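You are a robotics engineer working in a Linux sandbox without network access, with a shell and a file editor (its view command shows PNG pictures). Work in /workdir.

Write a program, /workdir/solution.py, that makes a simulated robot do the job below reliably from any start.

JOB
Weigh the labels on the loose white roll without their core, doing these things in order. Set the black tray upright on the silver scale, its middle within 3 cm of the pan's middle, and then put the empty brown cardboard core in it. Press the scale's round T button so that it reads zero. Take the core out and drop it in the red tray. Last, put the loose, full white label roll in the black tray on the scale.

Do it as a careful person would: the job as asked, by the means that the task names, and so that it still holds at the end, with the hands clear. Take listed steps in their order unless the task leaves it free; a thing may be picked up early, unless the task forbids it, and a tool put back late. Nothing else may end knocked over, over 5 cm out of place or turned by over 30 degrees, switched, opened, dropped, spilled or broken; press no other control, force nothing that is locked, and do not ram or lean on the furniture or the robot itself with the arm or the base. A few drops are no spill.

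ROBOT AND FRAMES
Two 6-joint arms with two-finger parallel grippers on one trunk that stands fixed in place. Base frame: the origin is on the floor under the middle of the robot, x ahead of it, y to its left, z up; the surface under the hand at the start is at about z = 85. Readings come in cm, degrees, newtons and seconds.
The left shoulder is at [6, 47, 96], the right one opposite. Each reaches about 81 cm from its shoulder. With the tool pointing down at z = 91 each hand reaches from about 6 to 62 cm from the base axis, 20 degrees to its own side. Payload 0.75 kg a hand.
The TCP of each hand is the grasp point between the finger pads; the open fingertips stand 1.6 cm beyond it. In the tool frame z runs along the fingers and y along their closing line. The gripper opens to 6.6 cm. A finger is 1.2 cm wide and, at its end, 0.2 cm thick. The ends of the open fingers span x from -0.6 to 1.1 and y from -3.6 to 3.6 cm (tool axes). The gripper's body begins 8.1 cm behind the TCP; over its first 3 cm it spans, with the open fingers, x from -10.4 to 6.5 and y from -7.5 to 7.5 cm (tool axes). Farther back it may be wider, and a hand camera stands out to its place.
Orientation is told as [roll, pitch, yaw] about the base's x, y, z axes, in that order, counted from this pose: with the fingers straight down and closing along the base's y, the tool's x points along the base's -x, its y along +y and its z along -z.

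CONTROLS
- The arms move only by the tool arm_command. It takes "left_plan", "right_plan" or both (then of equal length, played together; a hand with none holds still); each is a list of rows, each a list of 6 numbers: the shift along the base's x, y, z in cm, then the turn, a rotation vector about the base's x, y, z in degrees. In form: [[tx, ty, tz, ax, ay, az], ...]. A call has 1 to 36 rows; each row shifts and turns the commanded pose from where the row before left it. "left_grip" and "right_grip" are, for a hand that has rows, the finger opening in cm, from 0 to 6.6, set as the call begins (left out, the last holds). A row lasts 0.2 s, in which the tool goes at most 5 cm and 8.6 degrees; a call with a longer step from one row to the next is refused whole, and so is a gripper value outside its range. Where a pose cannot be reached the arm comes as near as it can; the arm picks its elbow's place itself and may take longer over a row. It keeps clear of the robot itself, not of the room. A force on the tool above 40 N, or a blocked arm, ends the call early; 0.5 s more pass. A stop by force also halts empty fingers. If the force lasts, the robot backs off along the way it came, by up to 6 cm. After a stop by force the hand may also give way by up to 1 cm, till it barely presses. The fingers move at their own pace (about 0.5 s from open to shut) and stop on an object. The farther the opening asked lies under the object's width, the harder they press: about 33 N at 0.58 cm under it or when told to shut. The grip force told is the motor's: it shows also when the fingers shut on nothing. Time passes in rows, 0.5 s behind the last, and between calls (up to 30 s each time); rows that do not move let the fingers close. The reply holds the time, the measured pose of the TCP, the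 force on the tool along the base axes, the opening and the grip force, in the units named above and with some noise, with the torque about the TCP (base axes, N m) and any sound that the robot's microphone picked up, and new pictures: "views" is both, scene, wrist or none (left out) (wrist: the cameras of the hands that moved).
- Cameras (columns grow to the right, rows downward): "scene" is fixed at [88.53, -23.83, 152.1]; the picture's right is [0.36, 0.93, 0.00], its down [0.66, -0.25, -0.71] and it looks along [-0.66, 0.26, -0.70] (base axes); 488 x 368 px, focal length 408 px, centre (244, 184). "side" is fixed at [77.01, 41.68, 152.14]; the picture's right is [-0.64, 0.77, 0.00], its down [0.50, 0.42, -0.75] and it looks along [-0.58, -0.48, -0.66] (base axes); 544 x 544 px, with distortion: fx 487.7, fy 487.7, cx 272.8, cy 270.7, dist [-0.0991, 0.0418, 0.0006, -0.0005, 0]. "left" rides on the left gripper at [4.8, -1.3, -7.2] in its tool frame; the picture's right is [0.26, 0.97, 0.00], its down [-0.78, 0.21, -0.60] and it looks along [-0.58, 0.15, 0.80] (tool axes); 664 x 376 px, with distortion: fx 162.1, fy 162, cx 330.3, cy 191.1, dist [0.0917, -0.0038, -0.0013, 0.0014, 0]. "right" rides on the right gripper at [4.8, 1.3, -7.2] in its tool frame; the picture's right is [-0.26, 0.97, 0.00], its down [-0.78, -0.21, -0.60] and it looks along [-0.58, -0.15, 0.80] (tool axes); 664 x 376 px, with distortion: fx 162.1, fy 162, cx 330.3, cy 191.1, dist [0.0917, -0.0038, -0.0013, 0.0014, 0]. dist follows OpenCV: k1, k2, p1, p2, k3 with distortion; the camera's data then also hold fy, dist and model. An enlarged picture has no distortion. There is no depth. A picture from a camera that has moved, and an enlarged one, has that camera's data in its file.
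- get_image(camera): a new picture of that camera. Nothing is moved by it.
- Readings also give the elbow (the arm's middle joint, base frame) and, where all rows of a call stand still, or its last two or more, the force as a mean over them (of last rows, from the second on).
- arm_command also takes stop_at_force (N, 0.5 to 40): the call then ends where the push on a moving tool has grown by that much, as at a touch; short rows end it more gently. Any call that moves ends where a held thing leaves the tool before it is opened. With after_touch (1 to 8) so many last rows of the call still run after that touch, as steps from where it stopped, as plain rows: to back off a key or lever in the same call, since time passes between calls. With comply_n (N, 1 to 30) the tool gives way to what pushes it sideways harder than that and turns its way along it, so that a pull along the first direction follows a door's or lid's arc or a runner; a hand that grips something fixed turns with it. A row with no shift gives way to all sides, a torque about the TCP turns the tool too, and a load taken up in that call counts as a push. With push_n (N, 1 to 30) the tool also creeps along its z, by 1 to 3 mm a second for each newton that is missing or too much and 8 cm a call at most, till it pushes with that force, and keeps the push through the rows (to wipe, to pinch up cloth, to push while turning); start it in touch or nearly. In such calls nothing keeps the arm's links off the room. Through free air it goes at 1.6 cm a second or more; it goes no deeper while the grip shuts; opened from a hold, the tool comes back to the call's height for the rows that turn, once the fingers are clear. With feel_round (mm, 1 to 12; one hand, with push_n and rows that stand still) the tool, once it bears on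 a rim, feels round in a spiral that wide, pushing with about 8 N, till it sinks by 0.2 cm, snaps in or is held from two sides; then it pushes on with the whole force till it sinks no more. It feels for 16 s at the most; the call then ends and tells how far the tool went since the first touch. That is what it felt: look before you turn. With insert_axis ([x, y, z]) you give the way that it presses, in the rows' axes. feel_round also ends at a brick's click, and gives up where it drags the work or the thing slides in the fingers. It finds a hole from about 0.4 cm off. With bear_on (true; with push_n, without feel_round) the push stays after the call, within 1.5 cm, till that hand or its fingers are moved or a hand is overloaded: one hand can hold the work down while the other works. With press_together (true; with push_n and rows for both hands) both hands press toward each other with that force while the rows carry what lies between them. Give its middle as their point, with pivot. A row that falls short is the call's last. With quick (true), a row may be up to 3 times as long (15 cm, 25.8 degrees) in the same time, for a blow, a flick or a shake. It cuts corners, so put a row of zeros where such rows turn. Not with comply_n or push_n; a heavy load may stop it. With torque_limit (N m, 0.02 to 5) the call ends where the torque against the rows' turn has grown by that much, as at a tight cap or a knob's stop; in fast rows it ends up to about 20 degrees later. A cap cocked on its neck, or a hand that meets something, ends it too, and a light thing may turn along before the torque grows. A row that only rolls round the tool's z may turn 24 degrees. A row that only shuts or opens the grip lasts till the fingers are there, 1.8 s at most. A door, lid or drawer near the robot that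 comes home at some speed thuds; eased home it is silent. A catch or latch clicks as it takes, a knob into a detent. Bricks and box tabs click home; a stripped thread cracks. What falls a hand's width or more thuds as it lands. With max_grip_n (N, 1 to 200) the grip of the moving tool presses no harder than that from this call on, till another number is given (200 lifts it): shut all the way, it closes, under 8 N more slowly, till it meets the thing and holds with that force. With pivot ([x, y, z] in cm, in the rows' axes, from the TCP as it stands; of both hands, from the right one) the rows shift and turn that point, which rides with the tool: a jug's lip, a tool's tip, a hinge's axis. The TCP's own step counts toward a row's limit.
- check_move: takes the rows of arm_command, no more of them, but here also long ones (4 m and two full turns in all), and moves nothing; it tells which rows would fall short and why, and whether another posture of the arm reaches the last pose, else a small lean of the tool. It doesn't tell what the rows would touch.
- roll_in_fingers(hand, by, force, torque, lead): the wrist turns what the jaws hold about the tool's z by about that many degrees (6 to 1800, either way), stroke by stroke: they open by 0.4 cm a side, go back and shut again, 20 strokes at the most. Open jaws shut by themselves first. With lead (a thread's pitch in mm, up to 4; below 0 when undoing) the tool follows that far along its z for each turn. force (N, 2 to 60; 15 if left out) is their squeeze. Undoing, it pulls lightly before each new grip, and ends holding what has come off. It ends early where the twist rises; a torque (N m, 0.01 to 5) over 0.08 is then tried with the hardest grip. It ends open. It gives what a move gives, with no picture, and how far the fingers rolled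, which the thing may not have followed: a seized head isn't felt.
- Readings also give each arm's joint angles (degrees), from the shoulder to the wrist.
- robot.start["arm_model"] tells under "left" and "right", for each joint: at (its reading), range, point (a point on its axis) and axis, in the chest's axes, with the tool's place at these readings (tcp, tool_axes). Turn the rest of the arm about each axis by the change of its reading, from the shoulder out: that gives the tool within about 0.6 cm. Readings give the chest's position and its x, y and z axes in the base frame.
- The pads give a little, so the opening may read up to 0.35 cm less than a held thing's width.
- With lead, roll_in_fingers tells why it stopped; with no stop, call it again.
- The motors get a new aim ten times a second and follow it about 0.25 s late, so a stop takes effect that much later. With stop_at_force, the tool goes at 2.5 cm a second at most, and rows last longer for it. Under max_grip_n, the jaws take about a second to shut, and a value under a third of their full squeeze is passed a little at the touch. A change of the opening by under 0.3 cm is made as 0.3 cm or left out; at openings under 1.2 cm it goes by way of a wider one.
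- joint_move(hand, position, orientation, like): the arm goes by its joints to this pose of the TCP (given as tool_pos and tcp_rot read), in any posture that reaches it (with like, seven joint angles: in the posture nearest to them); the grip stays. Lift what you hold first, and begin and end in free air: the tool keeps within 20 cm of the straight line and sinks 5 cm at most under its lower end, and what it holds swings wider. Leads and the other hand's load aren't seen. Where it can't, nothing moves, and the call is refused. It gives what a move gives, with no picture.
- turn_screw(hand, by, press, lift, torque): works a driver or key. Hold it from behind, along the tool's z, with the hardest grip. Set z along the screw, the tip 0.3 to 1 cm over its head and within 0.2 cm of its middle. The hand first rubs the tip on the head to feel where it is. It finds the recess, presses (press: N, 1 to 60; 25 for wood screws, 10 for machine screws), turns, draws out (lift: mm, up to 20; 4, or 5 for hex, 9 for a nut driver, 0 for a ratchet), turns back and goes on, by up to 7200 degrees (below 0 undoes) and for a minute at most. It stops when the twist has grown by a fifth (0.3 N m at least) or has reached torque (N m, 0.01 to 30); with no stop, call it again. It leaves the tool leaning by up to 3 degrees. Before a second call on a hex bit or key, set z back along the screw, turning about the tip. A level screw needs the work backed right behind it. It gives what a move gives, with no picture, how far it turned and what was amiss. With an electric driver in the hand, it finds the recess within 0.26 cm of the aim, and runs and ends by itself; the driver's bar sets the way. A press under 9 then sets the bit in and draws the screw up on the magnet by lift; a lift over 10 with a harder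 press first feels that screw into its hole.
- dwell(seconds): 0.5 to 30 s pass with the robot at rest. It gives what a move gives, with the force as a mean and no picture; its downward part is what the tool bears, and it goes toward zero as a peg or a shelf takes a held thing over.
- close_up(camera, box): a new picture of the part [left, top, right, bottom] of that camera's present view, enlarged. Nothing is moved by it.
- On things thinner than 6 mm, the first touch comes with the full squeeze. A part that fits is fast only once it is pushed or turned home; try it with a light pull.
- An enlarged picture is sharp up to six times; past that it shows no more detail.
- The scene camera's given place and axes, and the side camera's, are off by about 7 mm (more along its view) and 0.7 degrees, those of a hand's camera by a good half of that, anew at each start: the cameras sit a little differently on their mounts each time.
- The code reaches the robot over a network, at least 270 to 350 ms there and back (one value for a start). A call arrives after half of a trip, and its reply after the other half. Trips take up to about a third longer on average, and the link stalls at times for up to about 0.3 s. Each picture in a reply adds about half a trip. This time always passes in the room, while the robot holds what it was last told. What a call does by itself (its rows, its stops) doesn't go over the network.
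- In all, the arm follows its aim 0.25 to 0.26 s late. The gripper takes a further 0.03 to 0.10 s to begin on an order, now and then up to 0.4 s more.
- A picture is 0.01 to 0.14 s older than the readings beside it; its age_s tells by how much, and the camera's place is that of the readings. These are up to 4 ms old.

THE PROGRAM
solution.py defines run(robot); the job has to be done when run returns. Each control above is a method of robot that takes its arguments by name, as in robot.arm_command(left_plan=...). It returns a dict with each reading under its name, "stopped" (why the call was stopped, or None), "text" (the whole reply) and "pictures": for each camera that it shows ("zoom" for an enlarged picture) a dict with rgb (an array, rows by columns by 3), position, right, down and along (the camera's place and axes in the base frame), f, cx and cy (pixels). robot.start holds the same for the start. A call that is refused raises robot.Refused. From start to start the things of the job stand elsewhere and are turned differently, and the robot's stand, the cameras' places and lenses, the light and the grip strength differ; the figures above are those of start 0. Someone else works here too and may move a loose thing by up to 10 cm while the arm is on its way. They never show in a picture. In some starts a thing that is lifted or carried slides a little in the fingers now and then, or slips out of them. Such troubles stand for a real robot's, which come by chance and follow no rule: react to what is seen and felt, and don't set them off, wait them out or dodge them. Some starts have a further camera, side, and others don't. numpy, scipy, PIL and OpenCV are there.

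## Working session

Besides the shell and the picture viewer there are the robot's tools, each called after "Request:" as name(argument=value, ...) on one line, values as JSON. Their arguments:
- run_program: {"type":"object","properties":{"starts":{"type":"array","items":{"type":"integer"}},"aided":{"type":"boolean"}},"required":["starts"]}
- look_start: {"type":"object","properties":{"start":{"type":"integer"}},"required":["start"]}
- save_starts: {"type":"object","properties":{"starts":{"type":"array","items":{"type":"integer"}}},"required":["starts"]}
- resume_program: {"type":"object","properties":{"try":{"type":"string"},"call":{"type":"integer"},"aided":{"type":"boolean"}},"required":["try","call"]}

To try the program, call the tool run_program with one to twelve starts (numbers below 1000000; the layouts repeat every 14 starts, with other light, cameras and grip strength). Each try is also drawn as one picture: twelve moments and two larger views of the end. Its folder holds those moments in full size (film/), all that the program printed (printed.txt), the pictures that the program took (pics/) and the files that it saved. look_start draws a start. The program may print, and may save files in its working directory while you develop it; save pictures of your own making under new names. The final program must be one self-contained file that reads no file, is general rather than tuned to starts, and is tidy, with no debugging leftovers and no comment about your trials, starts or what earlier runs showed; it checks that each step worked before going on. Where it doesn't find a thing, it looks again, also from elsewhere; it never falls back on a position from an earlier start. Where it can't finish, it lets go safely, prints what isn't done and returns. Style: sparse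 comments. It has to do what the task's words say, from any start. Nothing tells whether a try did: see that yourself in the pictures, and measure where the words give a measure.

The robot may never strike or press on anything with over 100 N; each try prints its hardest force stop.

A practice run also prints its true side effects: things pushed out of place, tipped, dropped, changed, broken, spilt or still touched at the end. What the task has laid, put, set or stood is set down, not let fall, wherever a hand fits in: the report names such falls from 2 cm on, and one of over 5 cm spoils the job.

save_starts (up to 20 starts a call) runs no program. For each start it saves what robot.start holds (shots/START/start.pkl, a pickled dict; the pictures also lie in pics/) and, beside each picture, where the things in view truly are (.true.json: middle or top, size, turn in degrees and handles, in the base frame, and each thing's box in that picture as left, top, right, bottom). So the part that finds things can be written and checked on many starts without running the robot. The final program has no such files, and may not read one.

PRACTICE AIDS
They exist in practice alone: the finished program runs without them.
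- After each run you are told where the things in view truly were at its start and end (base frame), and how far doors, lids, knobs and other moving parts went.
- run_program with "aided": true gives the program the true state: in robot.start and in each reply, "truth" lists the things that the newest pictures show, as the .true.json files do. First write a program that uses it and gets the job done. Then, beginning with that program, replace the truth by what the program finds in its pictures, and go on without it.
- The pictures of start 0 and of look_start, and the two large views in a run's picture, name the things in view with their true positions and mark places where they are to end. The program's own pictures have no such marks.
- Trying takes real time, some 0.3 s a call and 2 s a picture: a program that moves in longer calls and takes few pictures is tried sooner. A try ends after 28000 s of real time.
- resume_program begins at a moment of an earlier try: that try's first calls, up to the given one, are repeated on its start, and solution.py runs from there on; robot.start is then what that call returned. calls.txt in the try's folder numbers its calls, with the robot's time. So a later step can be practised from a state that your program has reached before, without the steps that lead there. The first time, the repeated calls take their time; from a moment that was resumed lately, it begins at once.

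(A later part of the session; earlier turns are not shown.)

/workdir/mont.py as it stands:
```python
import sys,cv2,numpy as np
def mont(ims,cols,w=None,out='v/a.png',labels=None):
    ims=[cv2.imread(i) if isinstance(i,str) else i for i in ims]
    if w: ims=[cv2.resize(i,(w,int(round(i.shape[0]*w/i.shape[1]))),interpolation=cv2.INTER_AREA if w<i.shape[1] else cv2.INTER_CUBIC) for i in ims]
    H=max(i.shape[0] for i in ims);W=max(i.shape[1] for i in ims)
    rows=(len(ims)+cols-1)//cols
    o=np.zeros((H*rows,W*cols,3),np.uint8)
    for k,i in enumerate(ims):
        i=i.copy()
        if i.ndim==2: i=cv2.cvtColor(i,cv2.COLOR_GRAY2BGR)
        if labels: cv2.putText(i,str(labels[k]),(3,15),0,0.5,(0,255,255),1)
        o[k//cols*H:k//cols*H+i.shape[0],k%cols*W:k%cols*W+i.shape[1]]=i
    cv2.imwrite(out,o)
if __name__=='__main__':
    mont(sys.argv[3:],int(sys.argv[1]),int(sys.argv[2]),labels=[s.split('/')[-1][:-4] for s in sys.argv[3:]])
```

View /workdir/v/a.png

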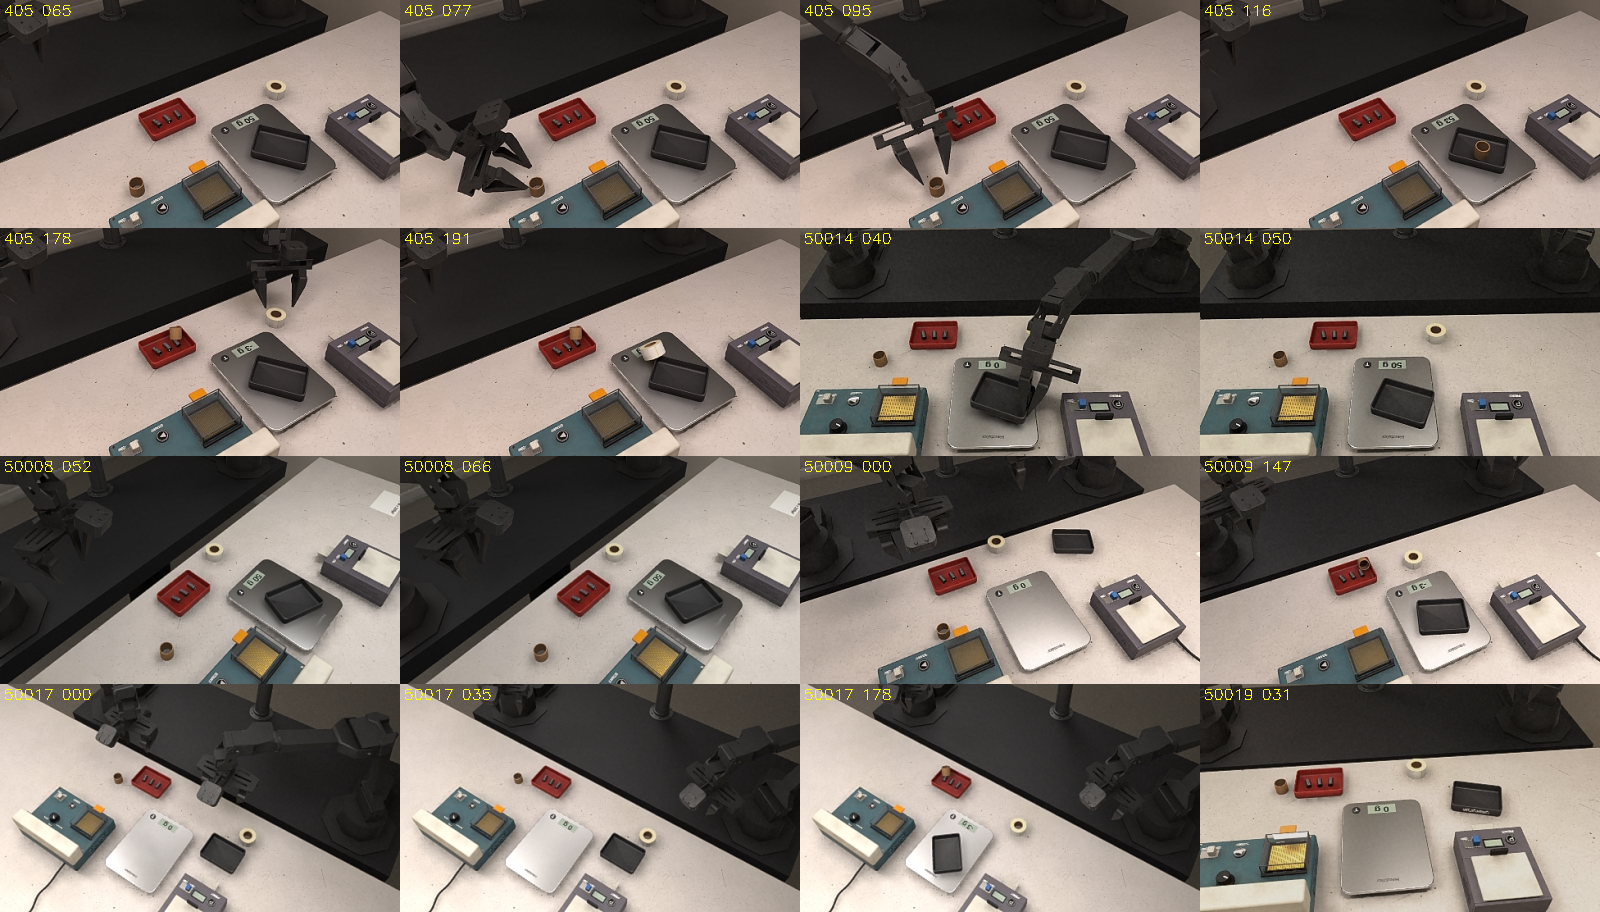

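```bash
cd /workdir; cat > t35.py <<'E'
import cv2,numpy as np,glob
from mont import mont
ims=[];lab=[]
for s,h,a,b in ((405,'right',66,83),(50017,'left',15,35)):
    fs=[f for f in sorted(glob.glob(f'runs/028_start{s}/pics/*_{h}.png')) if a<=int(f.split('/')[-1][:3])<=b]
    print(fs)
    for f in fs[-2:]:
        ims.append(cv2.imread(f)[:300,110:560]); lab.append(f'{s} {f.split("/")[-1][:3]}')
fs=sorted(glob.glob('runs/028_start50019/pics/*_scene.png')); ims.append(cv2.resize(cv2.imread(fs[0])[43:],(450,300))); lab.append('50019 000')
mont(ims,3,450,out='v/a.png',labels=lab)
E
python3 t35.py
```

```text
['runs/028_start405/pics/071_right.png', 'runs/028_start405/pics/073_right.png', 'runs/028_start405/pics/076_right.png', 'runs/028_start405/pics/078_right.png']
['runs/028_start50017/pics/025_left.png', 'runs/028_start50017/pics/027_left.png', 'runs/028_start50017/pics/030_left.png']
```

View /workdir/v/a.png

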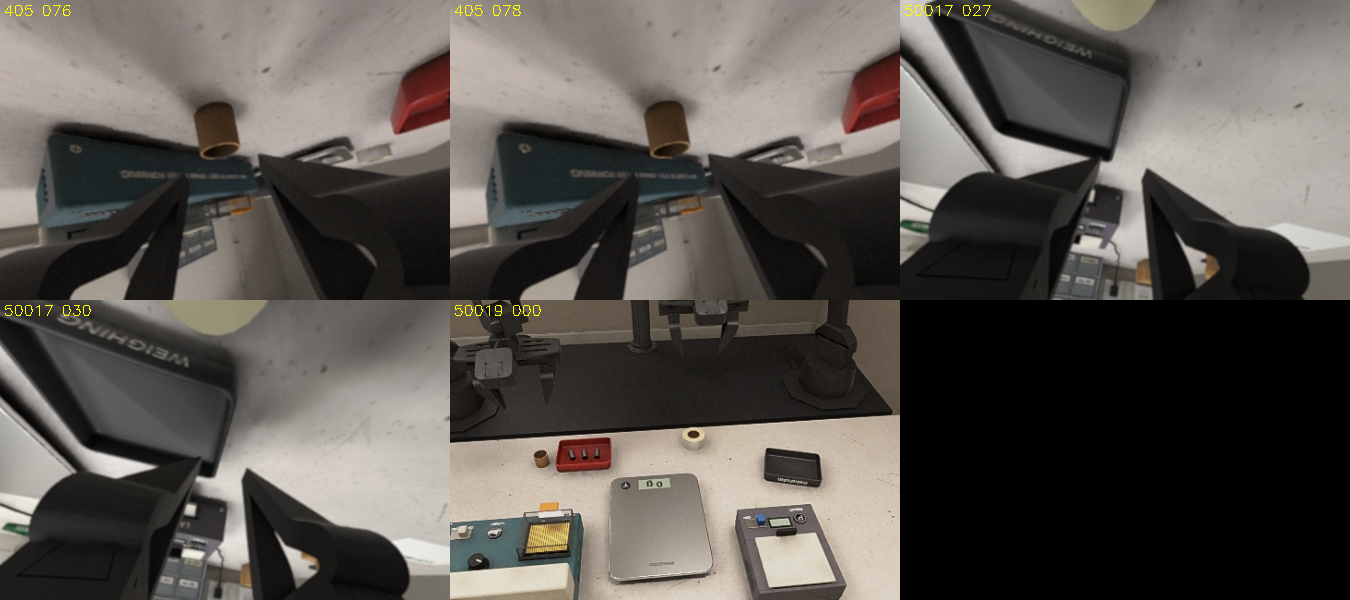

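```bash
cd /workdir; cmp solution.py final_v4.py && diff solution.py runs/028_start405/solution.py && echo "delivered file = tested file"; grep -n "^import\|^from\|open(\|truth\|pickle\|print(" solution.py; grep -n "#" solution.py; awk 'length>120' solution.py | wc -l
```

```text
delivered file = tested file
5:from collections import namedtuple
6:from dataclasses import dataclass, field
8:import cv2
9:import numpy as np
10:from scipy.spatial.transform import Rotation
985:            print('Next:', STEPS[self.step])
995:            print('Trouble:', trouble)
997:            print('Done: the scale shows the weight of the labels without their core.')
999:    print('Not done:', '; '.join(STEPS[job.step:]))
19:# Geometry
155:# Pictures
346:    # The roll's hole is brown like the core, but it has cream labels round it.
381:# Arms
525:# Keeping track of the things
687:        # Glare can wash out one of two contours.
725:# The job
827:        # Only a thing that stands level on the expected surface tells how hand and camera differ.
0
```

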